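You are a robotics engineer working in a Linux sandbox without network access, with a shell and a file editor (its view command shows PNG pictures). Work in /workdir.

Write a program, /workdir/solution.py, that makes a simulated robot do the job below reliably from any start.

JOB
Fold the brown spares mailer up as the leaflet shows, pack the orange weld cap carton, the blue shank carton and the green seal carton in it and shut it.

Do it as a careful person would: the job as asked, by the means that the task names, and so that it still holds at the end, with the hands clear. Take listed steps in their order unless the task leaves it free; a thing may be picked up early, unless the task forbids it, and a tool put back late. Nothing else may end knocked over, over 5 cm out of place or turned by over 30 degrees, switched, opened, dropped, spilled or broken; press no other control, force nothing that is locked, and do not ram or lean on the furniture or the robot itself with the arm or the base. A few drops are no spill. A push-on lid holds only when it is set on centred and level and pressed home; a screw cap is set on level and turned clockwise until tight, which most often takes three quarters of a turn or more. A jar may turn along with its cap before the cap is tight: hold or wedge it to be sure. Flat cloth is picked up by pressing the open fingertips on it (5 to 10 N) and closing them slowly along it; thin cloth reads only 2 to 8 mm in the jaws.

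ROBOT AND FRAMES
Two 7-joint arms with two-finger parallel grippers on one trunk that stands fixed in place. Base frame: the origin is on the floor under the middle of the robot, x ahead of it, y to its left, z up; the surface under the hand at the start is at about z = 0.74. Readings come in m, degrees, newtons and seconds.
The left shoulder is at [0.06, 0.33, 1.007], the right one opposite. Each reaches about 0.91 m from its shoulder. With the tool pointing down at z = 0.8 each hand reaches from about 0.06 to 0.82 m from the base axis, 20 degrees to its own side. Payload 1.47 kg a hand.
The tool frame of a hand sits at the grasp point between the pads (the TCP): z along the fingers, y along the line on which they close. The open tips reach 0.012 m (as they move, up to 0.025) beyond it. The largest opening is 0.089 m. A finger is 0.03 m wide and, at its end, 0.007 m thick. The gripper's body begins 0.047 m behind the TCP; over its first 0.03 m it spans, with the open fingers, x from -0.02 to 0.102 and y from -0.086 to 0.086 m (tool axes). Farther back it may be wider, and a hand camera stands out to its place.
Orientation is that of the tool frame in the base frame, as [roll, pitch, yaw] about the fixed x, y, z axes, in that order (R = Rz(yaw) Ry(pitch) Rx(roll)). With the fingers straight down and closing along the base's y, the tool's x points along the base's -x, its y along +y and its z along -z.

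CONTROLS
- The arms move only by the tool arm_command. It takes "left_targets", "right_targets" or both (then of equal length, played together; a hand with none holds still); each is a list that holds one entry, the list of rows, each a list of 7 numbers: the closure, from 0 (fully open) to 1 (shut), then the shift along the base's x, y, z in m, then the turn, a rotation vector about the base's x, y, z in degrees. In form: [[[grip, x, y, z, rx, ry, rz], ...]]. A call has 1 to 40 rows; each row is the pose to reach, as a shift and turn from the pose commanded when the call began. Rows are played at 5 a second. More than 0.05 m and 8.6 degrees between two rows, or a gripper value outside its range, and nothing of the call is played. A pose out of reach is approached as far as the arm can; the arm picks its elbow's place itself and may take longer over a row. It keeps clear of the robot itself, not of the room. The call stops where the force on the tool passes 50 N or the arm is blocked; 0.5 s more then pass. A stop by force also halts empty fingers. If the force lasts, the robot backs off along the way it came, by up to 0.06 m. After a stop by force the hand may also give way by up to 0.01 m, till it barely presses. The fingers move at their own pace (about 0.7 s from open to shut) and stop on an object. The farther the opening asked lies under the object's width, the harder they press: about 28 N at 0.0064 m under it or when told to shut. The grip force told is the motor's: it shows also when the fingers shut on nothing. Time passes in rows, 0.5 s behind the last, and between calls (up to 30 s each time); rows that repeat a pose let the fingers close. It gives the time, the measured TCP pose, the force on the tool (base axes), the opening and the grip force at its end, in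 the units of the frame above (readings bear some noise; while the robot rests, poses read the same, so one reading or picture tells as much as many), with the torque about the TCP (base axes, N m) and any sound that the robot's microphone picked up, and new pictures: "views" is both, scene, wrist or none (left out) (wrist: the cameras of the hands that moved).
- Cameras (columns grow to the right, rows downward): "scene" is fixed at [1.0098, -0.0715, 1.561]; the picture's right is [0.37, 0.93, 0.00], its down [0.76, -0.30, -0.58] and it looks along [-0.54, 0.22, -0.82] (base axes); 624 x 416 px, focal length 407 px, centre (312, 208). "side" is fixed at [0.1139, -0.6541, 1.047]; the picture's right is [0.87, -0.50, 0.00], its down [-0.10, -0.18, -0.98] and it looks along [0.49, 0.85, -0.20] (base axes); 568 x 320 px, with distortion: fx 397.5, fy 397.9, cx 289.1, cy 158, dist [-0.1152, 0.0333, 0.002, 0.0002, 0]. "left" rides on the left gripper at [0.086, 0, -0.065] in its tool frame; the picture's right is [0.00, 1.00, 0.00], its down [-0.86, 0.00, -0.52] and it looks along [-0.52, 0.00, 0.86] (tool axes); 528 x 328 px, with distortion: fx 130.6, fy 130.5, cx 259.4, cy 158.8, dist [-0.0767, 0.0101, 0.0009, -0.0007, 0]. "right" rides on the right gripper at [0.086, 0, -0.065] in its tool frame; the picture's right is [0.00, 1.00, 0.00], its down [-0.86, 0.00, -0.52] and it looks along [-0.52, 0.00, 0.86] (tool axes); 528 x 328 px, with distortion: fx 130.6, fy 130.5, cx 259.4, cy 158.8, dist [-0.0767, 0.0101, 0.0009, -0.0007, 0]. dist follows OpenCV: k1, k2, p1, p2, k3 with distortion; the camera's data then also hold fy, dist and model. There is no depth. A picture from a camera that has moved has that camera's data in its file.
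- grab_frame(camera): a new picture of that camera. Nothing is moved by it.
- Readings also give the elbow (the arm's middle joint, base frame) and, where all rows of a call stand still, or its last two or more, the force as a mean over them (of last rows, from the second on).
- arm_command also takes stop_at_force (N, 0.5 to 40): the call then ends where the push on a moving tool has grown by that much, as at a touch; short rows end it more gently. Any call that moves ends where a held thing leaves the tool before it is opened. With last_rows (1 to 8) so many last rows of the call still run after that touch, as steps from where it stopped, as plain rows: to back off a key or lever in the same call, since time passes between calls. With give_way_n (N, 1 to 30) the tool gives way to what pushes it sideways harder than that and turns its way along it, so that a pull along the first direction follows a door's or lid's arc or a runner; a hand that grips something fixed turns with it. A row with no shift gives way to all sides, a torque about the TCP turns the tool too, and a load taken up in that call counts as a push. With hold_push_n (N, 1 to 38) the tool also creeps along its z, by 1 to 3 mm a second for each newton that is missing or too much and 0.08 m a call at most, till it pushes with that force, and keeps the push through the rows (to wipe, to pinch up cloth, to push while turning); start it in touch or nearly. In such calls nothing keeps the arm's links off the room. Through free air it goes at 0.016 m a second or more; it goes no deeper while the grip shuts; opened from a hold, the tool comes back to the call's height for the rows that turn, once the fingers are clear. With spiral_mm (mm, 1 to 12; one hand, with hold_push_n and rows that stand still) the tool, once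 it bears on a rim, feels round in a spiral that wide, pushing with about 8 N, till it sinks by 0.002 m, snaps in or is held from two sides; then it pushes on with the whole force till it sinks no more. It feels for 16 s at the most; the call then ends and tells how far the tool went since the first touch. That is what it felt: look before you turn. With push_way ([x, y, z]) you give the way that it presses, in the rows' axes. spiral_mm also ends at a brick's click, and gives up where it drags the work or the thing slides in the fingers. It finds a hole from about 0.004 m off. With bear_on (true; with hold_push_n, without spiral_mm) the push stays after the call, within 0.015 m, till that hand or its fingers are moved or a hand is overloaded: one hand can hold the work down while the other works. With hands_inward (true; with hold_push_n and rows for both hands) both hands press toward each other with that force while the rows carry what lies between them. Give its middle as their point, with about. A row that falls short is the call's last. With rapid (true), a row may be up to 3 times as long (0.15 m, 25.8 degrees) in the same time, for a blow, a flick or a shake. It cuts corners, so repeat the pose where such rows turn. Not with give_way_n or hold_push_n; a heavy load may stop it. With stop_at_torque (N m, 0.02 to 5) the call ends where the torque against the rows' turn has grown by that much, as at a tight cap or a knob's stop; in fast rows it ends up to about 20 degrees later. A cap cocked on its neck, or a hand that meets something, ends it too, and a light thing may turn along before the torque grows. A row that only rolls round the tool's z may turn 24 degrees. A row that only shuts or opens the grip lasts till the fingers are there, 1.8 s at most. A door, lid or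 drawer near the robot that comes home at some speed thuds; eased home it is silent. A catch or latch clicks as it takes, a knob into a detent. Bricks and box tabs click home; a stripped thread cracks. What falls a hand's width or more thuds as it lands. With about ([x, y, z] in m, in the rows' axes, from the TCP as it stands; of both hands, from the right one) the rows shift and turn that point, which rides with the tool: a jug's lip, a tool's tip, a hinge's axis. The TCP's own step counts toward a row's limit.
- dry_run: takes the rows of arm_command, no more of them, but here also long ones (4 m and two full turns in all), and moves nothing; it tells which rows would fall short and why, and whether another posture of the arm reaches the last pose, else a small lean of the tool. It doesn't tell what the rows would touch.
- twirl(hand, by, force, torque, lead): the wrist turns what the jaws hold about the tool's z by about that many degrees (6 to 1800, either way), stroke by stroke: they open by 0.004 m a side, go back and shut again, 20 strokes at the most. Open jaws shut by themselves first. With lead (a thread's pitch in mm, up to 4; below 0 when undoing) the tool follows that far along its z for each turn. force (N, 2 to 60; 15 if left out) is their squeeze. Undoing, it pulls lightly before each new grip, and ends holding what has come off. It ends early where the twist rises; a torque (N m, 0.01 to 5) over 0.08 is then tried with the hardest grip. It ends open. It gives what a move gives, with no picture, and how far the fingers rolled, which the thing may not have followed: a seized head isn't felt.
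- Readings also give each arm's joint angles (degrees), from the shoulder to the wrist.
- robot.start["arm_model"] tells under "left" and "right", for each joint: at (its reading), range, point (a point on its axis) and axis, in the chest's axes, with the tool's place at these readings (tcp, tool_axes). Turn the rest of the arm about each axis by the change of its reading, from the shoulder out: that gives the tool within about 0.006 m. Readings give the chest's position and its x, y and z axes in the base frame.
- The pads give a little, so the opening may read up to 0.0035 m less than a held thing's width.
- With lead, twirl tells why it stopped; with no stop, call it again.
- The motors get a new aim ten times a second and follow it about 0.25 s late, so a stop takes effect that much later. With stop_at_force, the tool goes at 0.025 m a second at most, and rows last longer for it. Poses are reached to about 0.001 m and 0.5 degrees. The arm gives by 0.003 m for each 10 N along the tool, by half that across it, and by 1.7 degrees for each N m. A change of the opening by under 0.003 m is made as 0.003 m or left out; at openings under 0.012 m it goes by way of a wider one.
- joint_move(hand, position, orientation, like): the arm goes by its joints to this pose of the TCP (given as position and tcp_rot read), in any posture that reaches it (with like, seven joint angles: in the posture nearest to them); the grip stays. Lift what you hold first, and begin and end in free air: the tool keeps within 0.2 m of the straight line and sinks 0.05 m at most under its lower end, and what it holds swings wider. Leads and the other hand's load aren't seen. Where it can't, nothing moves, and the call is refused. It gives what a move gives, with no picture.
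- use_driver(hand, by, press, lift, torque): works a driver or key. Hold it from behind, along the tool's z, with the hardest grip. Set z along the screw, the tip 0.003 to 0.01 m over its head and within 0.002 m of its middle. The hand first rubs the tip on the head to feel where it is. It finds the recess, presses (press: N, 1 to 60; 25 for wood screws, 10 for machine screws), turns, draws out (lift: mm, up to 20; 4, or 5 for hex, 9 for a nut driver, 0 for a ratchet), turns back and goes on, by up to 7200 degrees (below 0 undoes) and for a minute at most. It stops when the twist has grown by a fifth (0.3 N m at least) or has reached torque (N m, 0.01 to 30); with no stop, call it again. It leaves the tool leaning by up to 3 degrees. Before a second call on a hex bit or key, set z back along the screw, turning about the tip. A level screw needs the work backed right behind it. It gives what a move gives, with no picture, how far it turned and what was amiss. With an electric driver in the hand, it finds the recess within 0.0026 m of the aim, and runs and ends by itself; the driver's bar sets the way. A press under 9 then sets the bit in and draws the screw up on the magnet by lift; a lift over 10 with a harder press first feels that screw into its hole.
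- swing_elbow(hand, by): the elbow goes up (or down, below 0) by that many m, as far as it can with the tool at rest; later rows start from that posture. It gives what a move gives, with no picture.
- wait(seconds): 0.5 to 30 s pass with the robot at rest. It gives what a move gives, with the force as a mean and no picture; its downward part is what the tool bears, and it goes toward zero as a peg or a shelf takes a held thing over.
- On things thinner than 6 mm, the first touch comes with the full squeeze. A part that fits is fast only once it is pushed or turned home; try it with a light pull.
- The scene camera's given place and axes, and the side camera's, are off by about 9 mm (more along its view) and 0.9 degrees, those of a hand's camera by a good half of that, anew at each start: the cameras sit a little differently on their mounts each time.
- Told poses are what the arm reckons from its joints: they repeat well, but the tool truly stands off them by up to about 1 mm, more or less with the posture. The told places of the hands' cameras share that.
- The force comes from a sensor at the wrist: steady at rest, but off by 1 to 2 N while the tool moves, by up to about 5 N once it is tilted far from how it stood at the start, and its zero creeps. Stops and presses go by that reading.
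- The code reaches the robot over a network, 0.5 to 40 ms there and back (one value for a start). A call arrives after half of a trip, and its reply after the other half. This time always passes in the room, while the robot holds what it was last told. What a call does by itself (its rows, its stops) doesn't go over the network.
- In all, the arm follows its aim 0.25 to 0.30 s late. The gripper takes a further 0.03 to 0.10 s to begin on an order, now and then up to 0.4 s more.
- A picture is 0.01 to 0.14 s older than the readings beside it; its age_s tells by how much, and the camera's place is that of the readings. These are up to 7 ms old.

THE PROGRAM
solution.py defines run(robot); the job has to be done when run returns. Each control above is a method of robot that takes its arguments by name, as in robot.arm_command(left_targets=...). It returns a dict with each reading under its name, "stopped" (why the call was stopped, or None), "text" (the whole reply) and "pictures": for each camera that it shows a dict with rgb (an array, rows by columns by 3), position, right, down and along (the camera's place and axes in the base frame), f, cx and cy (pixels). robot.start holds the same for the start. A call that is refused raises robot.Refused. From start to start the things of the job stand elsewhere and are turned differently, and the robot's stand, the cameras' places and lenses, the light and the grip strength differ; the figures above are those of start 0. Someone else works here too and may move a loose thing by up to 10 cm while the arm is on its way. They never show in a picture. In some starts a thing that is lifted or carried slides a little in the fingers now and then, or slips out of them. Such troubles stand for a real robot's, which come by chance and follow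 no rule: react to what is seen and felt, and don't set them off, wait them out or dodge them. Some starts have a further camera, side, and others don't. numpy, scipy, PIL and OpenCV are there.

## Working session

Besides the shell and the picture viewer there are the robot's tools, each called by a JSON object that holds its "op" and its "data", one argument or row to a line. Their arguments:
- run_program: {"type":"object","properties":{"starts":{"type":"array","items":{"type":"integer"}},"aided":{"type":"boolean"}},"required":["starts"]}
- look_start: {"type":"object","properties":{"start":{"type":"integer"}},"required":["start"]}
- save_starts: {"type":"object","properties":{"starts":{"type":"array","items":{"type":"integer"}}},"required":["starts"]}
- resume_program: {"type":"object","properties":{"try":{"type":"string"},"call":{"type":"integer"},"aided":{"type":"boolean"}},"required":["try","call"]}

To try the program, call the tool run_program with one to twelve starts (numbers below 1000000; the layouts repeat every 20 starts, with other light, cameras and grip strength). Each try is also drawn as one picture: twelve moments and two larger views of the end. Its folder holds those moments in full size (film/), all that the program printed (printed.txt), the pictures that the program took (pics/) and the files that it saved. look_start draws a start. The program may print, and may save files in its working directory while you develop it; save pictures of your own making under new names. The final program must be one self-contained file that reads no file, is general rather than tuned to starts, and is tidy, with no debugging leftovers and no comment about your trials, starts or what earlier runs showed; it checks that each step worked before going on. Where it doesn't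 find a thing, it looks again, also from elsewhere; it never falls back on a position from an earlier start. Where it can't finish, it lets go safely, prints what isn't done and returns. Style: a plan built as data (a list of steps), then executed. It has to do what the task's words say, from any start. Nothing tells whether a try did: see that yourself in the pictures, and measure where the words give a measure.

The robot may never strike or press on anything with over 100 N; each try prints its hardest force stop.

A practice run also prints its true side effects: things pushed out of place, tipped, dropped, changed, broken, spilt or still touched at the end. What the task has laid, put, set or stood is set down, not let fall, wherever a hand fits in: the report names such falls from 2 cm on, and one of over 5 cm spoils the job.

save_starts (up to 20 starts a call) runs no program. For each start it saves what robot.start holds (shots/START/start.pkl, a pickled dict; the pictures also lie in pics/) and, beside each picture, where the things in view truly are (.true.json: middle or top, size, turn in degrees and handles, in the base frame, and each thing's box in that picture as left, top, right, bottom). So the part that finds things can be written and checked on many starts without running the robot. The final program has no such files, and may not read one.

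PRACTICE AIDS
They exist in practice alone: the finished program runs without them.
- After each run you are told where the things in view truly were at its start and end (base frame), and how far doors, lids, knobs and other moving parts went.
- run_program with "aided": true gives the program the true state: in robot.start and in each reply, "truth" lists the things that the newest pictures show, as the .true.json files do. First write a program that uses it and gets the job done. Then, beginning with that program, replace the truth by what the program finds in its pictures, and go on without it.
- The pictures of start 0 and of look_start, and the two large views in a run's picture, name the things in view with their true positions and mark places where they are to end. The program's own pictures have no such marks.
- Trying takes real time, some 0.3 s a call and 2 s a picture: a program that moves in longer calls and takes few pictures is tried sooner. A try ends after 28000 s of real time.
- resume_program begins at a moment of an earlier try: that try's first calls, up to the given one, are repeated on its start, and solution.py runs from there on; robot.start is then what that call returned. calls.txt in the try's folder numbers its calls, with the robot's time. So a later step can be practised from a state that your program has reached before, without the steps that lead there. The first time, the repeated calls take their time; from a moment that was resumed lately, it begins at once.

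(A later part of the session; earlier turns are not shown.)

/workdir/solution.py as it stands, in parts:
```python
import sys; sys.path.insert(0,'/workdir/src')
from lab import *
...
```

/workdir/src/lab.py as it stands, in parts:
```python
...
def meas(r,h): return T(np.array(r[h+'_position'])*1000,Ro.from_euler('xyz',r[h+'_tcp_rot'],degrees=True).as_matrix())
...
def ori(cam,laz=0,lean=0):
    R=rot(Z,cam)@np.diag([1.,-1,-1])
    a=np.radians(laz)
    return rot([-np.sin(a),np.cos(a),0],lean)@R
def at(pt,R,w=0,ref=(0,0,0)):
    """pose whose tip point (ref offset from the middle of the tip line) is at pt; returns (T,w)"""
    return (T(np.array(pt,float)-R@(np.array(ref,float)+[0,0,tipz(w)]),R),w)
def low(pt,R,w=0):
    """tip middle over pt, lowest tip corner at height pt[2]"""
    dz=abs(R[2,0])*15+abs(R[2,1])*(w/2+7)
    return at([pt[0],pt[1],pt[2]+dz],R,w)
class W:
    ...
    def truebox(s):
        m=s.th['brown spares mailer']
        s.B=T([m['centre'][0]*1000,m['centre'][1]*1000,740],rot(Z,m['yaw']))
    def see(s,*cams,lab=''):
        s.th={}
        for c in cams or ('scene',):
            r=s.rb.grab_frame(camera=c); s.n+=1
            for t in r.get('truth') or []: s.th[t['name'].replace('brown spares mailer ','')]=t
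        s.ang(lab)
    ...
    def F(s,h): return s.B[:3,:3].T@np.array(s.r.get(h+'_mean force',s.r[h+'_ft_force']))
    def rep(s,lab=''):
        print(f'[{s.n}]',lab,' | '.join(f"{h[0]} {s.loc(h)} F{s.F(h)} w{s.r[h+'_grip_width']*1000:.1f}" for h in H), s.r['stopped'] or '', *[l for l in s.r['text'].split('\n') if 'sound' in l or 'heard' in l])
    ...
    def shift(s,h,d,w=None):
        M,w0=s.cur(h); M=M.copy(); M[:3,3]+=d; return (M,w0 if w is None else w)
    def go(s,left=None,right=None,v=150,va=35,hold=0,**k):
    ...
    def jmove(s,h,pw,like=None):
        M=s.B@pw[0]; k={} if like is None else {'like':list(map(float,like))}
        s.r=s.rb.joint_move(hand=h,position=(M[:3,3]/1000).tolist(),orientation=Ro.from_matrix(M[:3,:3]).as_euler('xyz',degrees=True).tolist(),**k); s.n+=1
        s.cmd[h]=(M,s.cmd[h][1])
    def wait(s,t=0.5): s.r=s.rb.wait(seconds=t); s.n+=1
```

{"op": "run_program", "data": {
  "starts": [11],
  "aided": true
}}

```text
start 11: the program ran to its end; ended at 34 s after 38 calls; force stops 0; side effects: spares mailer is still touched; picture: runs/005_start11/film.png
truly, at the start (base frame, m): brown spares mailer middle [0.445, 0.05, 0.741], turned -99.0 degrees; orange weld cap carton middle [0.409, 0.374, 0.753], turned 71.0 degrees; brown spares mailer inside top [0.449, 0.05, 0.743], turned -99.0 degrees; blue shank carton middle [0.387, -0.355, 0.753], turned 2.0 degrees; green seal carton middle [0.615, 0.353, 0.75], turned -17.0 degrees; brown spares mailer right wall top middle [0.422, -0.096, 0.741], turned to 0.0 degrees (shut 90.0, open 0.0); brown spares mailer right inner wall middle [0.418, -0.124, 0.741], turned to 0.0 degrees (shut 90.0, open 0.0); brown spares mailer right outer wall middle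 [0.427, -0.067, 0.741], turned to -0.0 degrees (shut 90.0, open 0.0); brown spares mailer right back ear middle [0.505, -0.074, 0.741], turned to 0.0 degrees (shut 90.0, open 0.0); brown spares mailer right front ear middle [0.35, -0.049, 0.741], turned to -0.0 degrees (shut 90.0, open 0.0); brown spares mailer left inner wall middle [0.473, 0.224, 0.741], turned to 0.0 degrees (shut 90.0, open 0.0); brown spares mailer right lid wing middle [0.586, -0.074, 0.741], turned to 0.0 degrees (shut 90.0, open 0.0); brown spares mailer left wall top middle [0.468, 0.196, 0.741], turned to 0.0 degrees (shut 90.0, open 0.0); brown spares mailer back wall middle [0.524, 0.038, 0.741], turned to -0.0 degrees (shut 90.0, open 0.0); brown spares mailer left back ear middle [0.54, 0.15, 0.741], turned to 0.0 degrees (shut 90.0, open 0.0); brown spares mailer left outer wall middle [0.464, 0.168, 0.741], turned to -0.0 degrees (shut 90.0, open 0.0)
truly, at the end (base frame, m): brown spares mailer middle [0.446, 0.05, 0.741], turned -99.0 degrees; orange weld cap carton middle [0.409, 0.374, 0.753], turned 71.0 degrees; brown spares mailer inside top [0.45, 0.049, 0.743], turned -99.0 degrees; blue shank carton middle [0.387, -0.355, 0.753], turned 2.0 degrees; green seal carton middle [0.615, 0.353, 0.75], turned -17.0 degrees; brown spares mailer left outer wall middle [0.465, 0.167, 0.742], turned to 0.0 degrees (shut 90.0, open 0.0); brown spares mailer right inner wall middle [0.418, -0.124, 0.742], turned to -0.0 degrees (shut 90.0, open 0.0); brown spares mailer left wall top middle [0.469, 0.196, 0.742], turned to -0.0 degrees (shut 90.0, open 0.0); brown spares mailer right wall top middle [0.423, -0.096, 0.742], turned to -0.0 degrees (shut 90.0, open 0.0); brown spares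 mailer left front ear middle [0.387, 0.174, 0.742], turned to 0.0 degrees (shut 90.0, open 0.0); brown spares mailer left back ear middle [0.541, 0.149, 0.742], turned to 0.0 degrees (shut 90.0, open 0.0); brown spares mailer right outer wall middle [0.427, -0.068, 0.742], turned to 0.0 degrees (shut 90.0, open 0.0); brown spares mailer front wall middle [0.368, 0.062, 0.742], turned to 0.0 degrees (shut 90.0, open 0.0); brown spares mailer back wall middle [0.525, 0.037, 0.741], turned to 0.0 degrees (shut 90.0, open 0.0); brown spares mailer left inner wall middle [0.474, 0.224, 0.742], turned to -0.0 degrees (shut 90.0, open 0.0); brown spares mailer right front ear middle [0.351, -0.05, 0.742], turned to 0.0 degrees (shut 90.0, open 0.0)
truly, parts that move: brown spares mailer right wall top turns from 90 (shut) to 0 (open) degrees: 0 at the start, 0 to 0 on the way, -0 at the end; brown spares mailer right inner wall turns from 90 (shut) to 0 (open) degrees: 0 at the start, 0 to 0 on the way, -0 at the end; brown spares mailer right outer wall turns from 90 (shut) to 0 (open) degrees: -0 at the start, -0 to -0 on the way, 0 at the end; brown spares mailer right back ear turns from 90 (shut) to 0 (open) degrees: 0 at the start, 0 to 0 on the way, 0 at the end; brown spares mailer right front ear turns from 90 (shut) to 0 (open) degrees: -0 at the start, -0 to -0 on the way, 0 at the end; brown spares mailer left inner wall turns from 90 (shut) to 0 (open) degrees: 0 at the start, 0 to 0 on the way, -0 at the end; brown spares mailer right lid wing turns from 90 (shut) to 0 (open) degrees: 0 at the start, 0 to 0 on the way, 0 at the end; brown spares mailer left wall top turns from 90 (shut) to 0 (open) degrees: 0 at the start, 0 to 0 on the way, -0 at the end
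    0.4   3.5] F[-0.6 -2.8 10.2] w0.0 | r [212.4   0.3   0.3] F[ 0.  -0.2 -0.2] w0.0 
[8] in l [-59.    0.4   3.5] F[-0.6 -2.8 10.2] w0.0 | r [211.2  -0.1   0. ] F[-0.  -0.  -0.1] w0.0 
[9] in l [-59.    0.5   3.5] F[-0.6 -2.7 10.2] w0.0 | r [210.4   0.5   0.1] F[-0.  -0.1  0.1] w0.0 
[10] in l [-59.    0.5   3.5] F[-0.6 -2.7 10.1] w0.0 | r [209.1  -0.3   0.3] F[-0.   0.2  0.1] w0.0 
[11] in l [-59.    0.5   3.5] F[-0.6 -2.6 10.1] w0.0 | r [208.1   0.3   0.4] F[ 0.   0.1 -0. ] w0.0 
[12] in l [-59.    0.5   3.5] F[-0.6 -2.6 10.1] w0.0 | r [207.6   0.4   0.3] F[-0.   0.  -0.1] w0.0 
[13] in l [-59.    0.5   3.5] F[-0.6 -2.6 10.1] w0.0 | r [206.3   0.1   0.8] F[1.1 0.1 0.5] w0.0 
[14] in l [-59.    0.5   3.5] F[-0.5 -2.4  9.9] w0.0 | r [204.9   0.7   2. ] F[ 2.2 -1.4  4. ] w0.0 
[15] in l [-59.    0.5   3.5] F[-0.5 -2.4 10. ] w0.0 | r [203.9   1.1   2.2] F[ 3.3 -0.9  5.5] w0.0 
[16]  [0.446, 0.05, 0.741] -99.0 0 
[17] lift l [-59.    0.5   3.5] F[-0.5 -2.5 10. ] w0.0 | r [203.5   0.5   2.7] F[0.  0.6 2. ] w0.0 
[18] lift l [-59.    0.5   3.5] F[-0.5 -2.5 10.1] w0.0 | r [203.6   0.4   3.9] F[-0.1  0.2  0.1] w0.0 
[19] lift l [-59.    0.5   3.5] F[-0.4 -2.5 10. ] w0.0 | r [203.7   0.1   5.2] F[-0.2  0.1 -0.1] w0.0 
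[20] lift l [-59.    0.6   3.5] F[-0.4 -2.4 10. ] w0.0 | r [203.9  -0.    7.3] F[-0.1 -0.1 -0.1] w0.0 
[21] lift l [-59.    0.6   3.5] F[-0.5 -2.5 10.1] w0.0 | r [203.7  -0.1  11.3] F[-0.1 -0.1 -0.1] w0.0 
[22]  [0.446, 0.05, 0.741] -99.0 0 
[23] lift l [-59.    0.6   3.5] F[-0.4 -2.4 10. ] w0.0 | r [203.    0.1  14.4] F[-0.2  0.1 -0.1] w0.0 
[24]  [0.446, 0.05, 0.741] -99.0 0 
[25] lift l [-59.    0.6   3.5] F[-0.4 -2.4 10. ] w0.0 | r [201.9   0.3  17.7] F[ 0.1  0.1 -0.3] w0.0 
[26]  [0.446, 0.05, 0.741] -99.0 0 
[27] lift l [-58.9   0.6   3.5] F[-0.4 -2.4 10. ] w0.0 | r [201.1   0.6  23.7] F[-0.1  0.  -0.1] w0.0 
[28]  [0.446, 0.05, 0.741] -99.0 0 
[29] lift l [-58.9   0.6   3.5] F[-0.4 -2.3 10. ] w0.0 | r [199.5   0.1  28.4] F[ 0.   0.1 -0.1] w0.0 
[30]  [0.446, 0.05, 0.741] -99.0 0 
[31] lift l [-58.9   0.6   3.5] F[-0.4 -2.3 10. ] w0.0 | r [197.7   0.8  35.9] F[-0.  -0.1  0.1] w0.0 
[32]  [0.446, 0.05, 0.741] -99.0 0 
[33] lift l [-58.9   0.6   3.5] F[-0.3 -2.2 10. ] w0.0 | r [193.9   0.4  44.6] F[ 0.2 -0.   0. ] w0.0 
[34]  [0.446, 0.05, 0.741] -99.0 0 
[35] lift l [-58.9   0.6   3.5] F[-0.3 -2.2  9.9] w0.0 | r [190.3  -0.1  51.8] F[-0.   0.3 -0.1] w0.0 
[36]  [0.446, 0.05, 0.741] -99.0 0 
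[38]  [0.446, 0.05, 0.741] -99.0 0 
45.83677411079407
```

```bash
cd /workdir; cat $(ls -d runs/* | tail -1)/printed.txt
```

```text
[3] above l [-59.7  -0.2  12.2] F[ 0.2  0.2 -0.6] w0.0 | r [215.3   0.3   8. ] F[ 0.  -0.1 -0.1] w0.0 
[4] hold l [-59.    0.4   3.5] F[-0.7 -2.8  9.8] w0.0 | r [215.5   0.1   0.4] F[ 0.2 -0.1 -0.1] w0.0 
[5] in l [-59.    0.4   3.5] F[-0.7 -2.8 10.2] w0.0 | r [214.   -0.7   0. ] F[ 0.4 -0.2  0.6] w0.0 
[6] in l [-59.    0.4   3.5] F[-0.6 -2.8 10.2] w0.0 | r [213.4  -0.2   0.1] F[ 0.2 -0.  -0.1] w0.0 
[7] in l [-59.    0.4   3.5] F[-0.6 -2.8 10.2] w0.0 | r [212.4   0.3   0.3] F[ 0.  -0.2 -0.2] w0.0 
[8] in l [-59.    0.4   3.5] F[-0.6 -2.8 10.2] w0.0 | r [211.2  -0.1   0. ] F[-0.  -0.  -0.1] w0.0 
[9] in l [-59.    0.5   3.5] F[-0.6 -2.7 10.2] w0.0 | r [210.4   0.5   0.1] F[-0.  -0.1  0.1] w0.0 
[10] in l [-59.    0.5   3.5] F[-0.6 -2.7 10.1] w0.0 | r [209.1  -0.3   0.3] F[-0.   0.2  0.1] w0.0 
[11] in l [-59.    0.5   3.5] F[-0.6 -2.6 10.1] w0.0 | r [208.1   0.3   0.4] F[ 0.   0.1 -0. ] w0.0 
[12] in l [-59.    0.5   3.5] F[-0.6 -2.6 10.1] w0.0 | r [207.6   0.4   0.3] F[-0.   0.  -0.1] w0.0 
[13] in l [-59.    0.5   3.5] F[-0.6 -2.6 10.1] w0.0 | r [206.3   0.1   0.8] F[1.1 0.1 0.5] w0.0 
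[14] in l [-59.    0.5   3.5] F[-0.5 -2.4  9.9] w0.0 | r [204.9   0.7   2. ] F[ 2.2 -1.4  4. ] w0.0 
[15] in l [-59.    0.5   3.5] F[-0.5 -2.4 10. ] w0.0 | r [203.9   1.1   2.2] F[ 3.3 -0.9  5.5] w0.0 
[16]  [0.446, 0.05, 0.741] -99.0 0 
[17] lift l [-59.    0.5   3.5] F[-0.5 -2.5 10. ] w0.0 | r [203.5   0.5   2.7] F[0.  0.6 2. ] w0.0 
[18] lift l [-59.    0.5   3.5] F[-0.5 -2.5 10.1] w0.0 | r [203.6   0.4   3.9] F[-0.1  0.2  0.1] w0.0 
[19] lift l [-59.    0.5   3.5] F[-0.4 -2.5 10. ] w0.0 | r [203.7   0.1   5.2] F[-0.2  0.1 -0.1] w0.0 
[20] lift l [-59.    0.6   3.5] F[-0.4 -2.4 10. ] w0.0 | r [203.9  -0.    7.3] F[-0.1 -0.1 -0.1] w0.0 
[21] lift l [-59.    0.6   3.5] F[-0.5 -2.5 10.1] w0.0 | r [203.7  -0.1  11.3] F[-0.1 -0.1 -0.1] w0.0 
[22]  [0.446, 0.05, 0.741] -99.0 0 
[23] lift l [-59.    0.6   3.5] F[-0.4 -2.4 10. ] w0.0 | r [203.    0.1  14.4] F[-0.2  0.1 -0.1] w0.0 
[24]  [0.446, 0.05, 0.741] -99.0 0 
[25] lift l [-59.    0.6   3.5] F[-0.4 -2.4 10. ] w0.0 | r [201.9   0.3  17.7] F[ 0.1  0.1 -0.3] w0.0 
[26]  [0.446, 0.05, 0.741] -99.0 0 
[27] lift l [-58.9   0.6   3.5] F[-0.4 -2.4 10. ] w0.0 | r [201.1   0.6  23.7] F[-0.1  0.  -0.1] w0.0 
[28]  [0.446, 0.05, 0.741] -99.0 0 
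[29] lift l [-58.9   0.6   3.5] F[-0.4 -2.3 10. ] w0.0 | r [199.5   0.1  28.4] F[ 0.   0.1 -0.1] w0.0 
[30]  [0.446, 0.05, 0.741] -99.0 0 
[31] lift l [-58.9   0.6   3.5] F[-0.4 -2.3 10. ] w0.0 | r [197.7   0.8  35.9] F[-0.  -0.1  0.1] w0.0 
[32]  [0.446, 0.05, 0.741] -99.0 0 
[33] lift l [-58.9   0.6   3.5] F[-0.3 -2.2 10. ] w0.0 | r [193.9   0.4  44.6] F[ 0.2 -0.   0. ] w0.0 
[34]  [0.446, 0.05, 0.741] -99.0 0 
[35] lift l [-58.9   0.6   3.5] F[-0.3 -2.2  9.9] w0.0 | r [190.3  -0.1  51.8] F[-0.   0.3 -0.1] w0.0 
[36]  [0.446, 0.05, 0.741] -99.0 0 
[38]  [0.446, 0.05, 0.741] -99.0 0 
45.83677411079407
```

```bash
cd /workdir; cat >> src/lab.py <<'E'
import builtins
_f=open('log.txt','a') if os.path.exists('.link') else sys.stdout
def print(*a): builtins.print(*a,file=_f,flush=True)
E
cat > L <<'E'
#!/bin/bash
cat $(ls -d /workdir/runs/* | tail -${1:-1} | head -1)/log.txt
E
chmod +x L
cat > src/ex3.py <<'E'
import sys; sys.path.insert(0,'/workdir/src')
from lab import *
def run(robot):
    t0=time.time()
    w=W(robot); w.truebox()
    RL=ori(-90,180,20); RR=ori(-90)
    w.jmove('left',at([-60,0,150],RL)); w.jmove('right',at([220,0,150],RR))
    w.go(low([-60,0,10],RL),low([250,0,20],RR))
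    w.go(low([-60,0,-5],RL),v=20,hold=2); w.rep('hold')
    # support function of the tip
    for laz,th in ((0,0),(0,10),(0,25),(0,40),(90,10),(90,25),(90,40)):
        R=ori(-90,laz,th)
        w.go(right=low([250,0,6],R)); w.go(right=low([250,0,-2.5],R),v=20,hold=3); w.rep(f'sup {laz} {th}')
        w.go(right=low([250,0,10],R))
    R=ori(-90,0,10); wd=60
    ref=(0,-wd/2,0) if (R@[0,-1,0])[0]>0 else (0,wd/2,0)
    w.go(right=at([208,0,20],R,wd,ref),hold=3)
    w.go(right=at([208,0,0.5],R,wd,ref),v=30,hold=2); w.rep('down')
    for x in range(204,190,-1):
        w.go(right=at([x,0,0.8],R,wd,ref),hold=2); w.rep(f'in {x}')
        if w.F('right')[0]>3: break
    w.see('right')
    for a in (1,2,3,4,6,8,10,13,16,20,25,30):
        a=np.radians(a); r=x-93.3
        w.go(right=at([93.3+r*np.cos(a),0,0.8+r*np.sin(a)],R,wd,ref),v=20,hold=2); w.rep('lift'); 
        if a>.1: w.see('right')
    w.see('right','scene')
    print(time.time()-t0)
E
cp src/ex3.py solution.py
```

```text
(no output)
```

{"op": "run_program", "data": {
  "starts": [11],
  "aided": true
}}

```text
start 11: the program ran to its end; ended at 61 s after 57 calls; force stops 0; side effects: spares mailer is still touched; picture: runs/006_start11/film.png
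truly, at the start (base frame, m): brown spares mailer middle [0.445, 0.05, 0.741], turned -99.0 degrees; orange weld cap carton middle [0.409, 0.374, 0.753], turned 71.0 degrees; brown spares mailer inside top [0.449, 0.05, 0.743], turned -99.0 degrees; blue shank carton middle [0.387, -0.355, 0.753], turned 2.0 degrees; green seal carton middle [0.615, 0.353, 0.75], turned -17.0 degrees; brown spares mailer right wall top middle [0.422, -0.096, 0.741], turned to 0.0 degrees (shut 90.0, open 0.0); brown spares mailer right inner wall middle [0.418, -0.124, 0.741], turned to 0.0 degrees (shut 90.0, open 0.0); brown spares mailer right outer wall middle [0.427, -0.067, 0.741], turned to -0.0 degrees (shut 90.0, open 0.0); brown spares mailer right back ear middle [0.505, -0.074, 0.741], turned to 0.0 degrees (shut 90.0, open 0.0); brown spares mailer right front ear middle [0.35, -0.049, 0.741], turned to -0.0 degrees (shut 90.0, open 0.0); brown spares mailer left inner wall middle [0.473, 0.224, 0.741], turned to 0.0 degrees (shut 90.0, open 0.0); brown spares mailer right lid wing middle [0.586, -0.074, 0.741], turned to 0.0 degrees (shut 90.0, open 0.0); brown spares mailer left wall top middle [0.468, 0.196, 0.741], turned to 0.0 degrees (shut 90.0, open 0.0); brown spares mailer back wall middle [0.524, 0.038, 0.741], turned to -0.0 degrees (shut 90.0, open 0.0); brown spares mailer left back ear middle [0.54, 0.15, 0.741], turned to 0.0 degrees (shut 90.0, open 0.0); brown spares mailer left outer wall middle [0.464, 0.168, 0.741], turned to -0.0 degrees (shut 90.0, open 0.0)
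truly, at the end (base frame, m): brown spares mailer middle [0.446, 0.049, 0.741], turned -99.0 degrees; orange weld cap carton middle [0.409, 0.374, 0.753], turned 71.0 degrees; brown spares mailer inside top [0.45, 0.049, 0.743], turned -99.0 degrees; blue shank carton middle [0.387, -0.355, 0.753], turned 2.0 degrees; green seal carton middle [0.615, 0.353, 0.75], turned -17.0 degrees; brown spares mailer left outer wall middle [0.465, 0.167, 0.742], turned to 0.0 degrees (shut 90.0, open 0.0); brown spares mailer right wall top middle [0.423, -0.097, 0.742], turned to -0.1 degrees (shut 90.0, open 0.0); brown spares mailer right inner wall middle [0.418, -0.125, 0.742], turned to 0.1 degrees (shut 90.0, open 0.0); brown spares mailer left wall top middle [0.47, 0.195, 0.742], turned to -0.0 degrees (shut 90.0, open 0.0); brown spares mailer right outer wall middle [0.427, -0.068, 0.742], turned to 0.0 degrees (shut 90.0, open 0.0); brown spares mailer left front ear middle [0.387, 0.174, 0.742], turned to 0.0 degrees (shut 90.0, open 0.0); brown spares mailer left back ear middle [0.541, 0.149, 0.742], turned to 0.0 degrees (shut 90.0, open 0.0); brown spares mailer front wall middle [0.368, 0.062, 0.742], turned to 0.0 degrees (shut 90.0, open 0.0); brown spares mailer back wall middle [0.525, 0.037, 0.741], turned to 0.0 degrees (shut 90.0, open 0.0); brown spares mailer left inner wall middle [0.474, 0.223, 0.742], turned to -0.0 degrees (shut 90.0, open 0.0); brown spares mailer right front ear middle [0.351, -0.05, 0.742], turned to 0.0 degrees (shut 90.0, open 0.0)
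truly, parts that move: brown spares mailer right wall top turns from 90 (shut) to 0 (open) degrees: 0 at the start, -0.1 to 6.7 on the way, -0.1 at the end; brown spares mailer right inner wall turns from 90 (shut) to 0 (open) degrees: 0 at the start, 0 to 6 on the way, 0.1 at the end; brown spares mailer right outer wall turns from 90 (shut) to 0 (open) degrees: -0 at the start, -0 to 8.9 on the way, 0 at the end; brown spares mailer right back ear turns from 90 (shut) to 0 (open) degrees: 0 at the start, 0 to 0 on the way, 0 at the end; brown spares mailer right front ear turns from 90 (shut) to 0 (open) degrees: -0 at the start, -0 to -0 on the way, 0 at the end; brown spares mailer left inner wall turns from 90 (shut) to 0 (open) degrees: 0 at the start, 0 to 0 on the way, -0 at the end; brown spares mailer right lid wing turns from 90 (shut) to 0 (open) degrees: 0 at the start, 0 to 0 on the way, 0 at the end; brown spares mailer left wall top turns from 90 (shut) to 0 (open) degrees: 0 at the start, 0 to 0 on the way, -0 at the end
```

```bash
cd /workdir; ./L | sed 's/l \[.*| r/r/'
```

```text
[4] hold r [250.5  -0.3  19.9] F[-0.1 -0.  -0.1] w0.0 
[6] sup 0 0 r [250.3  -0.1   0. ] F[ 0.9 -1.8  5.4] w0.0 
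[9] sup 0 10 r [250.1   0.1   0.7] F[ 0.3 -0.9  4.5] w0.0 
[12] sup 0 25 r [249.6  -0.2   1.9] F[-0.6 -1.2  5.3] w0.0 
[15] sup 0 40 r [250.1   0.2   3.1] F[-0.8  0.3  3.3] w0.0 
[18] sup 90 10 r [249.8   0.2   2.5] F[ 1.  -1.7  6.8] w0.0 
[21] sup 90 25 r [250.    0.4   6. ] F[ 0.9 -0.1  5.6] w0.0 
[24] sup 90 40 r [250.2  -0.5   9.4] F[ 0.9 -2.2  7.4] w0.0 
[27] down r [178.6   0.    6.2] F[ 0.5 -0.4  2.9] w59.9 
[28] in 204 r [174.7  -0.1   6.2] F[-0.5 -0.2  0.3] w59.7 
[29] in 203 r [174.    0.1   6.3] F[-0.3 -0.4  0.1] w59.7 
[30] in 202 r [172.7  -0.2   6.2] F[0.6 0.4 2.1] w59.9 
[31] in 201 r [171.2   0.2   6.2] F[-0.3 -0.1  0.3] w59.7 
[32] in 200 r [170.5   0.4   6.3] F[-0.1 -0.3  0.1] w59.7 
[33] in 199 r [170.2   0.4   6.2] F[2.  0.  2.3] w60.5 
[34] in 198 r [170.1   0.4   6. ] F[ 3.1 -0.4  1. ] w60.5 
[35]  [0.446, 0.049, 0.741] -99.0 0 
[36] lift r [170.    0.4   6.9] F[ 2.5  0.6 -0.1] w60.5 
[37] lift r [170.1   0.5   9.2] F[2.2 0.5 0.1] w59.9 
[38] lift r [170.    0.5  10.8] F[ 3.1 -0.4  0.2] w60.5 
[39] lift r [169.7   0.5  12.7] F[2.6 0.9 0.4] w59.9 
[40] lift r [169.3   0.4  16.9] F[2.5 0.3 0.3] w59.9 
[41]  [0.446, 0.049, 0.741] -99.0 0 riw=2 row=3 rwt=2
[42] lift r [169.    0.2  20.3] F[2.6 0.4 0.3] w59.9 
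[43]  [0.446, 0.049, 0.741] -99.0 0 riw=3 row=4 rwt=4
[44] lift r [168.1   0.4  23.6] F[ 2.7 -0.2 -0.1] w59.9 
[45]  [0.446, 0.049, 0.741] -99.0 0 riw=4 row=6 rwt=4
[46] lift r [167.1   0.5  28.6] F[ 2.6 -0.6  0.1] w59.9 
[47]  [0.446, 0.049, 0.741] -99.0 0 riw=5 row=7 rwt=6
[48] lift r [165.5   0.3  34. ] F[ 2.4 -0.3 -0.1] w59.9 
[49]  [0.446, 0.049, 0.741] -99.0 0 riw=6 row=9 rwt=7
[50] lift r [161.9   0.2  41.8] F[-0.   0.2  0.1] w59.7 
[51]  [0.446, 0.049, 0.741] -99.0 0 
[52] lift r [158.1   0.3  50.2] F[-0.3 -0.1  0. ] w59.7 
[53]  [0.446, 0.049, 0.741] -99.0 0 
[54] lift r [154.5  -0.1  57.6] F[-0.7 -0.4  0.1] w59.7 
[55]  [0.446, 0.049, 0.741] -99.0 0 
[57]  [0.446, 0.049, 0.741] -99.0 0 
96.59480023384094
```

```bash
cd /workdir; cat > src/ex4.py <<'E'
import sys; sys.path.insert(0,'/workdir/src')
from lab import *
def run(robot):
    t0=time.time()
    w=W(robot); w.truebox()
    RL=ori(90,180,20); RR=ori(0,-90,8)
    w.jmove('left',at([-80,20,150],RL)); w.jmove('right',at([40,-60,150],RR))
    print([w.r[h+'_joint angles'] for h in H])
    wd=70; ref=(0,wd/2,0) if (RR@[0,1,0])[1]<0 else (0,-wd/2,0)
    P=lambda y,z,R=RR:at([40,y,z],R,wd,ref)
    w.go(low([-80,20,10],RL),P(-112,15))
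    w.go(low([-80,20,-5],RL),P(-112,0.8),v=20,hold=2); w.rep('hold')
    for y in range(-106,-96):
        w.go(right=P(y,0.8),hold=2); w.rep(f'in {y}')
        if w.F('right')[1]<-3: break
    r=-54.1-y
    arc=lambda a:P(-54.1-r*np.cos(np.radians(a)),.8+r*np.sin(np.radians(a)))
    w.go(right=[arc(a) for a in range(3,31,3)],v=30,hold=2); w.rep('30'); w.see('right')
    w.go(right=[arc(a) for a in range(33,52,3)],v=30,hold=2); w.rep('51'); w.see('right')
    z=25
    w.go(right=P(-54.1-30,z),v=30,hold=2); w.rep('slide'); w.see('right')
    for y,z in ((-70,25),(-56,25),(-42,25),(-28,20),(-20,12),(-15,6)):
        w.go(right=P(y,z),v=30,hold=3); w.rep(f'push {y}'); w.see('right')
        w.go(right=[P(y-10,30),P(-108,10)] if y<-60 else [P(y-10,28),P(-80,28),P(-104,10)],v=50,hold=2); w.rep('back'); w.see('right')
        w.go(right=P(-75,25),v=50)
    w.go(right=P(-104,10),v=50)
    w.wait(10); w.see('right'); w.wait(30); w.see('right','scene')
    print(time.time()-t0)
E
cp src/ex4.py solution.py
```

```text
(no output)
```

{"op": "run_program", "data": {
  "starts": [11],
  "aided": true
}}

```text
start 11: the program ran to its end; ended at 112 s after 55 calls; force stops 0; side effects: spares mailer is still touched; picture: runs/007_start11/film.png
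truly, at the start (base frame, m): brown spares mailer middle [0.445, 0.05, 0.741], turned -99.0 degrees; orange weld cap carton middle [0.409, 0.374, 0.753], turned 71.0 degrees; brown spares mailer inside top [0.449, 0.05, 0.743], turned -99.0 degrees; blue shank carton middle [0.387, -0.355, 0.753], turned 2.0 degrees; green seal carton middle [0.615, 0.353, 0.75], turned -17.0 degrees; brown spares mailer right wall top middle [0.422, -0.096, 0.741], turned to 0.0 degrees (shut 90.0, open 0.0); brown spares mailer right inner wall middle [0.418, -0.124, 0.741], turned to 0.0 degrees (shut 90.0, open 0.0); brown spares mailer right outer wall middle [0.427, -0.067, 0.741], turned to -0.0 degrees (shut 90.0, open 0.0); brown spares mailer right back ear middle [0.505, -0.074, 0.741], turned to 0.0 degrees (shut 90.0, open 0.0); brown spares mailer right front ear middle [0.35, -0.049, 0.741], turned to -0.0 degrees (shut 90.0, open 0.0); brown spares mailer left inner wall middle [0.473, 0.224, 0.741], turned to 0.0 degrees (shut 90.0, open 0.0); brown spares mailer right lid wing middle [0.586, -0.074, 0.741], turned to 0.0 degrees (shut 90.0, open 0.0); brown spares mailer left wall top middle [0.468, 0.196, 0.741], turned to 0.0 degrees (shut 90.0, open 0.0); brown spares mailer back wall middle [0.524, 0.038, 0.741], turned to -0.0 degrees (shut 90.0, open 0.0); brown spares mailer left back ear middle [0.54, 0.15, 0.741], turned to 0.0 degrees (shut 90.0, open 0.0); brown spares mailer left outer wall middle [0.464, 0.168, 0.741], turned to -0.0 degrees (shut 90.0, open 0.0)
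truly, at the end (base frame, m): brown spares mailer middle [0.45, 0.049, 0.741], turned -98.0 degrees; orange weld cap carton middle [0.409, 0.374, 0.753], turned 71.0 degrees; brown spares mailer inside top [0.454, 0.049, 0.743], turned -98.0 degrees; blue shank carton middle [0.387, -0.355, 0.753], turned 2.0 degrees; green seal carton middle [0.615, 0.353, 0.75], turned -17.0 degrees; brown spares mailer left outer wall middle [0.466, 0.167, 0.742], turned to 0.0 degrees (shut 90.0, open 0.0); brown spares mailer front wall middle [0.372, 0.06, 0.742], turned to 1.2 degrees (shut 90.0, open 0.0); brown spares mailer left wall top middle [0.47, 0.196, 0.742], turned to -0.0 degrees (shut 90.0, open 0.0); brown spares mailer left back ear middle [0.543, 0.151, 0.742], turned to 0.0 degrees (shut 90.0, open 0.0); brown spares mailer right front ear middle [0.358, -0.053, 0.742], turned to -0.0 degrees (shut 90.0, open 0.0); brown spares mailer left inner wall middle [0.474, 0.224, 0.742], turned to -0.0 degrees (shut 90.0, open 0.0); brown spares mailer left front ear middle [0.388, 0.172, 0.742], turned to 0.0 degrees (shut 90.0, open 0.0); brown spares mailer back wall middle [0.529, 0.039, 0.741], turned to 0.0 degrees (shut 90.0, open 0.0); brown spares mailer right outer wall middle [0.434, -0.069, 0.742], turned to -0.0 degrees (shut 90.0, open 0.0); brown spares mailer right wall top middle [0.431, -0.097, 0.741], turned to 0.0 degrees (shut 90.0, open 0.0); brown spares mailer left lid wing middle [0.621, 0.128, 0.742], turned to 0.0 degrees (shut 90.0, open 0.0)
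truly, parts that move: brown spares mailer right wall top turns from 90 (shut) to 0 (open) degrees: 0 at the start, 0 to 0 on the way, 0 at the end; brown spares mailer right inner wall turns from 90 (shut) to 0 (open) degrees: 0 at the start, 0 to 0 on the way, 0 at the end; brown spares mailer right outer wall turns from 90 (shut) to 0 (open) degrees: -0 at the start, -0 to -0 on the way, -0 at the end; brown spares mailer right back ear turns from 90 (shut) to 0 (open) degrees: 0 at the start, 0 to 0 on the way, 0 at the end; brown spares mailer right front ear turns from 90 (shut) to 0 (open) degrees: -0 at the start, -0 to -0 on the way, -0 at the end; brown spares mailer left inner wall turns from 90 (shut) to 0 (open) degrees: 0 at the start, 0 to 0 on the way, -0 at the end; brown spares mailer right lid wing turns from 90 (shut) to 0 (open) degrees: 0 at the start, 0 to 0 on the way, 0 at the end; brown spares mailer left wall top turns from 90 (shut) to 0 (open) degrees: 0 at the start, 0 to 0 on the way, -0 at the end
```

```bash
cd /workdir; ./L | sed 's/l \[.*| r/r/'
```

```text
[[25.7, 0.6, -8.4, 127.5, 25.4, 51.7, -7.7], [-50.1, -61.3, 80.7, 121.2, 58.4, 75.2, 107.8]]
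[4] hold r [ 40.3 -77.4   5.7] F[-0.1 -0.2  0.7] w69.7 
[5] in -106 r [ 39.6 -71.6   5.9] F[-0.1  0.  -0. ] w69.7 
[6] in -105 r [ 40.2 -70.8   6.2] F[-0.1 -0.2 -0. ] w69.7 
[7] in -104 r [ 40.  -70.1   5.8] F[-0.1 -0.9  1.5] w69.9 
[8] in -103 r [ 40.4 -69.    5.8] F[ 0.  -1.1  0.2] w69.9 
[9] in -102 r [ 40.2 -67.5   5.8] F[ 0.3 -1.7 -0.2] w69.9 
[10] in -101 r [ 39.8 -66.9   6. ] F[ 0.7 -2.3 -0.1] w69.9 
[11] in -100 r [ 40.  -66.1   6. ] F[ 0.7 -2.5  0. ] w69.9 
[12] in -99 r [ 40.3 -64.5   6. ] F[ 0.6 -2.5 -0.1] w69.9 
[13] in -98 r [ 40.1 -64.1   5.8] F[ 0.8 -3.4  1.5] w70.5 
[14] 30 r [ 40.  -57.   27.2] F[-0.1  0.4  0. ] w69.7 
[15]  [0.45, 0.049, 0.741] -98.0 0 fw=1
[16] 51 r [ 39.9 -47.4  39.8] F[-0.1 -0.  -0.1] w69.7 
[17]  [0.45, 0.049, 0.741] -98.0 0 fw=1
[18] slide r [ 40.2 -49.   29.4] F[-0.3 -0.  -0.2] w69.7 
[19]  [0.45, 0.049, 0.741] -98.0 0 fw=1
[20] push -70 r [ 40.8 -35.3  29.6] F[-0.2 -0.1 -0.2] w69.7 
[21]  [0.45, 0.049, 0.741] -98.0 0 fw=1
[22] back r [ 40.5 -73.1  14.9] F[-0.2  0.2 -0.1] w69.7 
[23]  [0.45, 0.049, 0.741] -98.0 0 fw=1
[25] push -56 r [ 40.6 -20.6  29.8] F[-0.2 -0.1  0.1] w69.7 
[26]  [0.45, 0.049, 0.741] -98.0 0 fw=1
[27] back r [ 40.4 -68.9  14.6] F[-0.3  0.3 -0.1] w69.7 
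[28]  [0.45, 0.049, 0.741] -98.0 0 fw=1
[30] push -42 r [41.  -7.2 30.1] F[-0.3 -0.1 -0.1] w69.7 
[31]  [0.45, 0.049, 0.741] -98.0 0 fw=1
[32] back r [ 41.  -69.1  15.1] F[-0.2  0.  -0.3] w69.7 
[33]  [0.45, 0.049, 0.741] -98.0 0 fw=1
[35] push -28 r [40.2  7.1 24.5] F[-0.1  0.3 -0.3] w69.7 
[36]  [0.45, 0.049, 0.741] -98.0 0 fw=1
[37] back r [ 40.6 -69.4  15.5] F[-0.2  0.1 -0. ] w69.7 
[38]  [0.45, 0.049, 0.741] -98.0 0 fw=1
[40] push -20 r [41.1 14.7 16.7] F[-0.1  0.1  0.1] w69.7 
[41]  [0.45, 0.049, 0.741] -98.0 0 fw=1
[42] back r [ 40.9 -69.1  14.9] F[ 0.1  0.1 -0.1] w69.7 
[43]  [0.45, 0.049, 0.741] -98.0 0 fw=1
[45] push -15 r [40.4 19.2 11.2] F[-0.   0.3 -0.1] w69.7 
[46]  [0.45, 0.049, 0.741] -98.0 0 fw=1
[47] back r [ 40.8 -69.5  14.8] F[-0.3  0.  -0.2] w69.7 
[48]  [0.45, 0.049, 0.741] -98.0 0 fw=1
[52]  [0.45, 0.049, 0.741] -98.0 0 fw=1
[55]  [0.45, 0.049, 0.741] -98.0 0 fw=1
163.42914128303528
```

```bash
cd /workdir; cat > src/ex4.py <<'E'
import sys; sys.path.insert(0,'/workdir/src')
from lab import *
def run(robot):
    t0=time.time()
    w=W(robot); w.truebox()
    RL=ori(90,90,15); RR=ori(0,-90,12)
    w.jmove('left',at([0,70,150],RL,88)); w.jmove('right',at([30,-100,150],RR))
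    print([w.r[h+'_joint angles'] for h in H])
    wd=26; ref=(0,wd/2,0) if (RR@[0,1,0])[1]<0 else (0,-wd/2,0)
    P=lambda y,z,R=RR:at([30,y,z],R,wd,ref)
    w.go(low([0,68,10],RL,88),P(-112,15))
    w.go(low([0,68,-5],RL,88),P(-112,1),v=20,hold=2); w.rep('hold')
    for y in range(-105,-99):
        w.go(right=P(y,1),hold=2); w.rep(f'in {y}')
        if w.F('right')[1]<-3: break
    r=-54.1-y
    arc=lambda a:P(-54.1-r*np.cos(np.radians(a)),1+r*np.sin(np.radians(a)))
    for b in (0,9,18,27,36):
        w.go(right=[arc(a) for a in range(b+3,b+10,3)],v=30,hold=2); w.rep(f'{b+9}'); 
    w.see('right')
    z=25
    w.go(right=P(-54.1-30,z),v=30,hold=2); w.rep('slide'); w.see('right')
    R2=ori(0,-90,30)
    P=lambda y,z,R=R2:at([30,y,z],R,wd,ref)
    for y,z in ((-70,25),(-56,25),(-42,25),(-28,20),(-20,12)):
        w.go(right=P(y,z),v=30,hold=3); w.rep(f'push {y}'); w.see('right')
        w.go(right=[P(y-10,30),P(-102,15)] if y<-60 else [P(y-10,28),P(-80,28),P(-100,15)],v=50,hold=2); w.rep('back'); w.see('right')
        w.go(right=P(-75,25),v=50)
    w.go(right=P(-100,15),v=50)
    w.wait(10); w.see('right'); w.wait(30); w.see('right','scene')
    print(time.time()-t0)
E
cp src/ex4.py solution.py
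```

```text
(no output)
```

{"op": "run_program", "data": {
  "starts": [11],
  "aided": true
}}

```text
start 11: the program ran to its end; ended at 103 s after 49 calls; force stops 0; side effects: spares mailer back is still touched; picture: runs/008_start11/film.png
truly, at the start (base frame, m): brown spares mailer middle [0.445, 0.05, 0.741], turned -99.0 degrees; orange weld cap carton middle [0.409, 0.374, 0.753], turned 71.0 degrees; brown spares mailer inside top [0.449, 0.05, 0.743], turned -99.0 degrees; blue shank carton middle [0.387, -0.355, 0.753], turned 2.0 degrees; green seal carton middle [0.615, 0.353, 0.75], turned -17.0 degrees; brown spares mailer right wall top middle [0.422, -0.096, 0.741], turned to 0.0 degrees (shut 90.0, open 0.0); brown spares mailer right inner wall middle [0.418, -0.124, 0.741], turned to 0.0 degrees (shut 90.0, open 0.0); brown spares mailer right outer wall middle [0.427, -0.067, 0.741], turned to -0.0 degrees (shut 90.0, open 0.0); brown spares mailer right back ear middle [0.505, -0.074, 0.741], turned to 0.0 degrees (shut 90.0, open 0.0); brown spares mailer right front ear middle [0.35, -0.049, 0.741], turned to -0.0 degrees (shut 90.0, open 0.0); brown spares mailer left inner wall middle [0.473, 0.224, 0.741], turned to 0.0 degrees (shut 90.0, open 0.0); brown spares mailer right lid wing middle [0.586, -0.074, 0.741], turned to 0.0 degrees (shut 90.0, open 0.0); brown spares mailer left wall top middle [0.468, 0.196, 0.741], turned to 0.0 degrees (shut 90.0, open 0.0); brown spares mailer back wall middle [0.524, 0.038, 0.741], turned to -0.0 degrees (shut 90.0, open 0.0); brown spares mailer left back ear middle [0.54, 0.15, 0.741], turned to 0.0 degrees (shut 90.0, open 0.0); brown spares mailer left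 outer wall middle [0.464, 0.168, 0.741], turned to -0.0 degrees (shut 90.0, open 0.0)
truly, at the end (base frame, m): brown spares mailer middle [0.447, 0.049, 0.742], turned -99.0 degrees; orange weld cap carton middle [0.409, 0.374, 0.753], turned 71.0 degrees; brown spares mailer inside top [0.451, 0.049, 0.743], turned -99.0 degrees; blue shank carton middle [0.387, -0.355, 0.753], turned 2.0 degrees; green seal carton middle [0.615, 0.353, 0.75], turned -17.0 degrees; brown spares mailer back wall middle [0.526, 0.037, 0.741], turned to -0.0 degrees (shut 90.0, open 0.0); brown spares mailer front wall middle [0.369, 0.062, 0.742], turned to -0.0 degrees (shut 90.0, open 0.0); brown spares mailer lid middle [0.603, 0.025, 0.741], turned to 0.0 degrees (shut 90.0, open 0.0); brown spares mailer right front ear middle [0.352, -0.05, 0.742], turned to 0.0 degrees (shut 90.0, open 0.0); brown spares mailer right back ear middle [0.507, -0.075, 0.742], turned to 0.0 degrees (shut 90.0, open 0.0); brown spares mailer left back ear middle [0.542, 0.149, 0.742], turned to 0.0 degrees (shut 90.0, open 0.0); brown spares mailer right lid wing middle [0.588, -0.075, 0.742], turned to 0.0 degrees (shut 90.0, open 0.0); brown spares mailer left lid wing middle [0.62, 0.124, 0.742], turned to 0.0 degrees (shut 90.0, open 0.0); brown spares mailer right outer wall middle [0.429, -0.068, 0.742], turned to 0.0 degrees (shut 90.0, open 0.0); brown spares mailer left outer wall middle [0.466, 0.167, 0.742], turned to 0.0 degrees (shut 90.0, open 0.0); brown spares mailer left front ear middle [0.388, 0.173, 0.742], turned to -0.0 degrees (shut 90.0, open 0.0)
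truly, parts that move: brown spares mailer right wall top turns from 90 (shut) to 0 (open) degrees: 0 at the start, 0 to 0 on the way, -0 at the end; brown spares mailer right inner wall turns from 90 (shut) to 0 (open) degrees: 0 at the start, 0 to 0 on the way, 0 at the end; brown spares mailer right outer wall turns from 90 (shut) to 0 (open) degrees: -0 at the start, -0 to -0 on the way, 0 at the end; brown spares mailer right back ear turns from 90 (shut) to 0 (open) degrees: 0 at the start, 0 to 0 on the way, 0 at the end; brown spares mailer right front ear turns from 90 (shut) to 0 (open) degrees: -0 at the start, -0 to -0 on the way, 0 at the end; brown spares mailer left inner wall turns from 90 (shut) to 0 (open) degrees: 0 at the start, 0 to 0 on the way, 0 at the end; brown spares mailer right lid wing turns from 90 (shut) to 0 (open) degrees: 0 at the start, 0 to 0 on the way, 0 at the end; brown spares mailer left wall top turns from 90 (shut) to 0 (open) degrees: 0 at the start, 0 to 0 on the way, 0 at the end
```

```bash
cd /workdir; ./L 
```

```text
[[49.3, 30.6, -24.7, 87.3, 16.9, 79.7, 11.8], [-36.7, -46.0, 83.4, 126.8, 42.5, 59.5, 123.4]]
[4] hold l [ 0.7 69.7  6. ] F[-1.5 -5.2 13.6] w89.1 | r [ 30.2 -99.3   4.1] F[-0.2 -0.1  0. ] w25.9 
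[5] in -105 l [ 0.7 69.7  6. ] F[-1.3 -5.  13.5] w89.1 | r [ 30.  -92.2   4.1] F[ 0.4 -0.6  1.3] w25.9 
[6] in -104 l [ 0.7 69.7  6. ] F[-1.3 -5.  13.4] w89.1 | r [ 30.  -92.2   4.1] F[ 0.1 -0.4  1.8] w25.9 
[7] in -103 l [ 0.7 69.7  6. ] F[-1.3 -5.  13.5] w89.1 | r [ 30.  -90.3   4.1] F[-0.2  0.1 -0. ] w25.9 
[8] in -102 l [ 0.7 69.7  6. ] F[-1.3 -5.  13.5] w89.1 | r [ 30.  -90.3   4.1] F[-0.2  0.2 -0.1] w25.9 
[9] in -101 l [ 0.7 69.7  6. ] F[-1.2 -4.8 13.3] w89.1 | r [ 29.9 -88.7   4.5] F[-0.4 -1.   2. ] w26.5 
[10] in -100 l [ 0.7 69.8  6. ] F[-1.1 -4.7 13.2] w89.1 | r [ 30.  -88.1   5.9] F[ 0.1 -1.9  4. ] w26.5 
[11] 9 l [ 0.7 69.8  6. ] F[-1.2 -4.9 13.4] w89.1 | r [ 30.  -86.8  10.6] F[-0.6  0.1 -0.3] w25.9 
[12] 18 l [ 0.7 69.8  6. ] F[-1.1 -4.8 13.4] w89.1 | r [ 30.7 -85.1  18.2] F[-0.2  0.2 -0.2] w25.9 
[13] 27 l [ 0.7 69.8  6. ] F[-1.1 -4.8 13.4] w89.1 | r [ 30.3 -82.6  24.6] F[-0.3  0.3 -0.3] w25.9 
[14] 36 l [ 0.7 69.8  6. ] F[-1.1 -4.8 13.3] w89.1 | r [ 30.  -78.9  30.9] F[-0.2  0.1 -0.3] w25.9 
[15] 45 l [ 0.7 69.8  6. ] F[-1.1 -4.7 13.3] w89.1 | r [ 29.8 -73.9  36.8] F[-0.2 -0.  -0.1] w25.9 
[16]  [0.447, 0.049, 0.742] -99.0 0 
[17] slide l [ 0.8 69.8  6. ] F[-1.1 -4.6 13.2] w89.1 | r [ 30.5 -71.5  28.1] F[-0.2  0.  -0.2] w25.9 
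[18]  [0.447, 0.049, 0.742] -99.0 0 
[19] push -70 l [ 0.8 69.9  6. ] F[-1.1 -4.5 13.2] w89.1 | r [ 30.7 -58.9  31.2] F[-0.7  0.3 -0.4] w25.9 
[20]  [0.447, 0.049, 0.742] -99.0 0 
[21] back l [ 0.8 69.9  6. ] F[-1.1 -4.6 13.3] w89.1 | r [ 30.2 -91.2  21.3] F[-0.6  0.2 -0.4] w25.9 
[22]  [0.447, 0.049, 0.742] -99.0 0 
[24] push -56 l [ 0.8 69.9  6. ] F[-1.  -4.5 13.2] w89.1 | r [ 30.2 -44.9  31.5] F[-0.6 -0.2 -0.2] w25.9 
[25]  [0.447, 0.049, 0.742] -99.0 0 
[26] back l [ 0.8 69.9  6. ] F[-1.  -4.5 13.2] w89.1 | r [ 30.  -89.1  21.6] F[-0.7  0.4 -0.3] w25.9 
[27]  [0.447, 0.049, 0.742] -99.0 0 
[29] push -42 l [ 0.8 69.9  6. ] F[-1.  -4.4 13.2] w89.1 | r [ 30.5 -31.3  31.7] F[-0.6  0.1 -0.3] w25.9 
[30]  [0.447, 0.049, 0.742] -99.0 0 
[31] back l [ 0.8 69.9  6. ] F[-1.  -4.4 13.2] w89.1 | r [ 30.3 -88.6  21.7] F[-0.7  0.2 -0.3] w25.9 
[32]  [0.447, 0.049, 0.742] -99.0 0 
[34] push -28 l [ 0.8 70.   6. ] F[-1.  -4.3 13.1] w89.1 | r [ 30.6 -17.2  26.9] F[-0.6  0.2 -0.3] w25.9 
[35]  [0.447, 0.049, 0.742] -99.0 0 
[36] back l [ 0.9 70.   6. ] F[-1.  -4.2 13.1] w89.1 | r [ 30.2 -88.8  21.5] F[-0.7  0.2 -0. ] w25.9 
[37]  [0.447, 0.049, 0.742] -99.0 0 
[39] push -20 l [ 0.9 70.   6. ] F[-1.  -4.2 13.1] w89.1 | r [30.7 -8.8 18.7] F[-0.6  0.2 -0.3] w25.9 
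[40]  [0.447, 0.049, 0.742] -99.0 0 
[41] back l [ 0.9 70.   6. ] F[-1.  -4.1 13. ] w89.1 | r [ 30.5 -88.4  21.7] F[-0.5  0.5 -0.4] w25.9 
[42]  [0.447, 0.049, 0.742] -99.0 0 
[46]  [0.447, 0.049, 0.742] -99.0 0 
[49]  [0.447, 0.049, 0.742] -99.0 0 
136.3927481174469
```

```bash
cd /workdir; cat > src/ex5.py <<'E'
import sys; sys.path.insert(0,'/workdir/src')
from lab import *
def run(robot):
    t0=time.time()
    w=W(robot); w.truebox()
    RL=ori(90,90,5); RR=ori(0,-90,3)
    w.jmove('left',at([0,150,150],RL,88)); w.jmove('right',at([30,-100,150],RR))
    w.go(low([0,150,10],RL,88))
    w.go(low([0,150,-6],RL,88),v=20,hold=2); w.rep('hold')
    def trial(P,push):
        w.go(right=P(-112,15),hold=2)
        w.go(right=P(-112,0),v=20,hold=2); w.rep('down')
        if not push:
            for y in range(-106,-99):
                w.go(right=P(y,0),hold=2); w.rep(f'in {y}')
                if w.F('right')[1]<-2.5: break
            r=-54.1-y
            arc=lambda a:P(-54.1-r*np.cos(np.radians(a)),r*np.sin(np.radians(a)))
            for b in (3,6,9,12):
                w.go(right=arc(b),v=15,hold=2); w.rep(f'{b}')
        else:
            way=(w.B[:3,:3]@Y).tolist()
            w.go(right=P(-108,0),hold=1)
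            w.go(right=P(-108,0),hold=8,hold_push_n=3,push_way=way); w.rep('push'); print(w.r['text'].split('\n')[-3:])
            w.cmd['right']=(meas(w.r,'right'),w.cmd['right'][1])
            w.go(right=w.shift('right',[0,1,10]),v=10,hold=2,hold_push_n=3,push_way=way); w.rep('up')
            w.cmd['right']=(meas(w.r,'right'),w.cmd['right'][1])
        w.see('right')
        w.go(right=P(-115,12)); w.go(right=P(-115,40))
    def pad(th,wd):
        R=ori(0,-90,th); ref=(0,wd/2,0) if (R@[0,1,0])[1]<0 else (0,-wd/2,0)
        return lambda y,z:at([30,y,z+4*np.sin(np.radians(th))],R,wd,ref)
    def side(wd):
        R=ori(-90+360*0) if 0 else ori(90)
        return lambda y,z:at([30 if wd<50 else 0,y,z],R,wd,(15,0,0))
    print('PAD'); trial(pad(4,80),0); trial(pad(4,80),1)
    print('SIDE'); trial(side(0),0); trial(side(0),1); trial(side(80),1)
    print(time.time()-t0)
E
cp src/ex5.py solution.py
```

```text
(no output)
```

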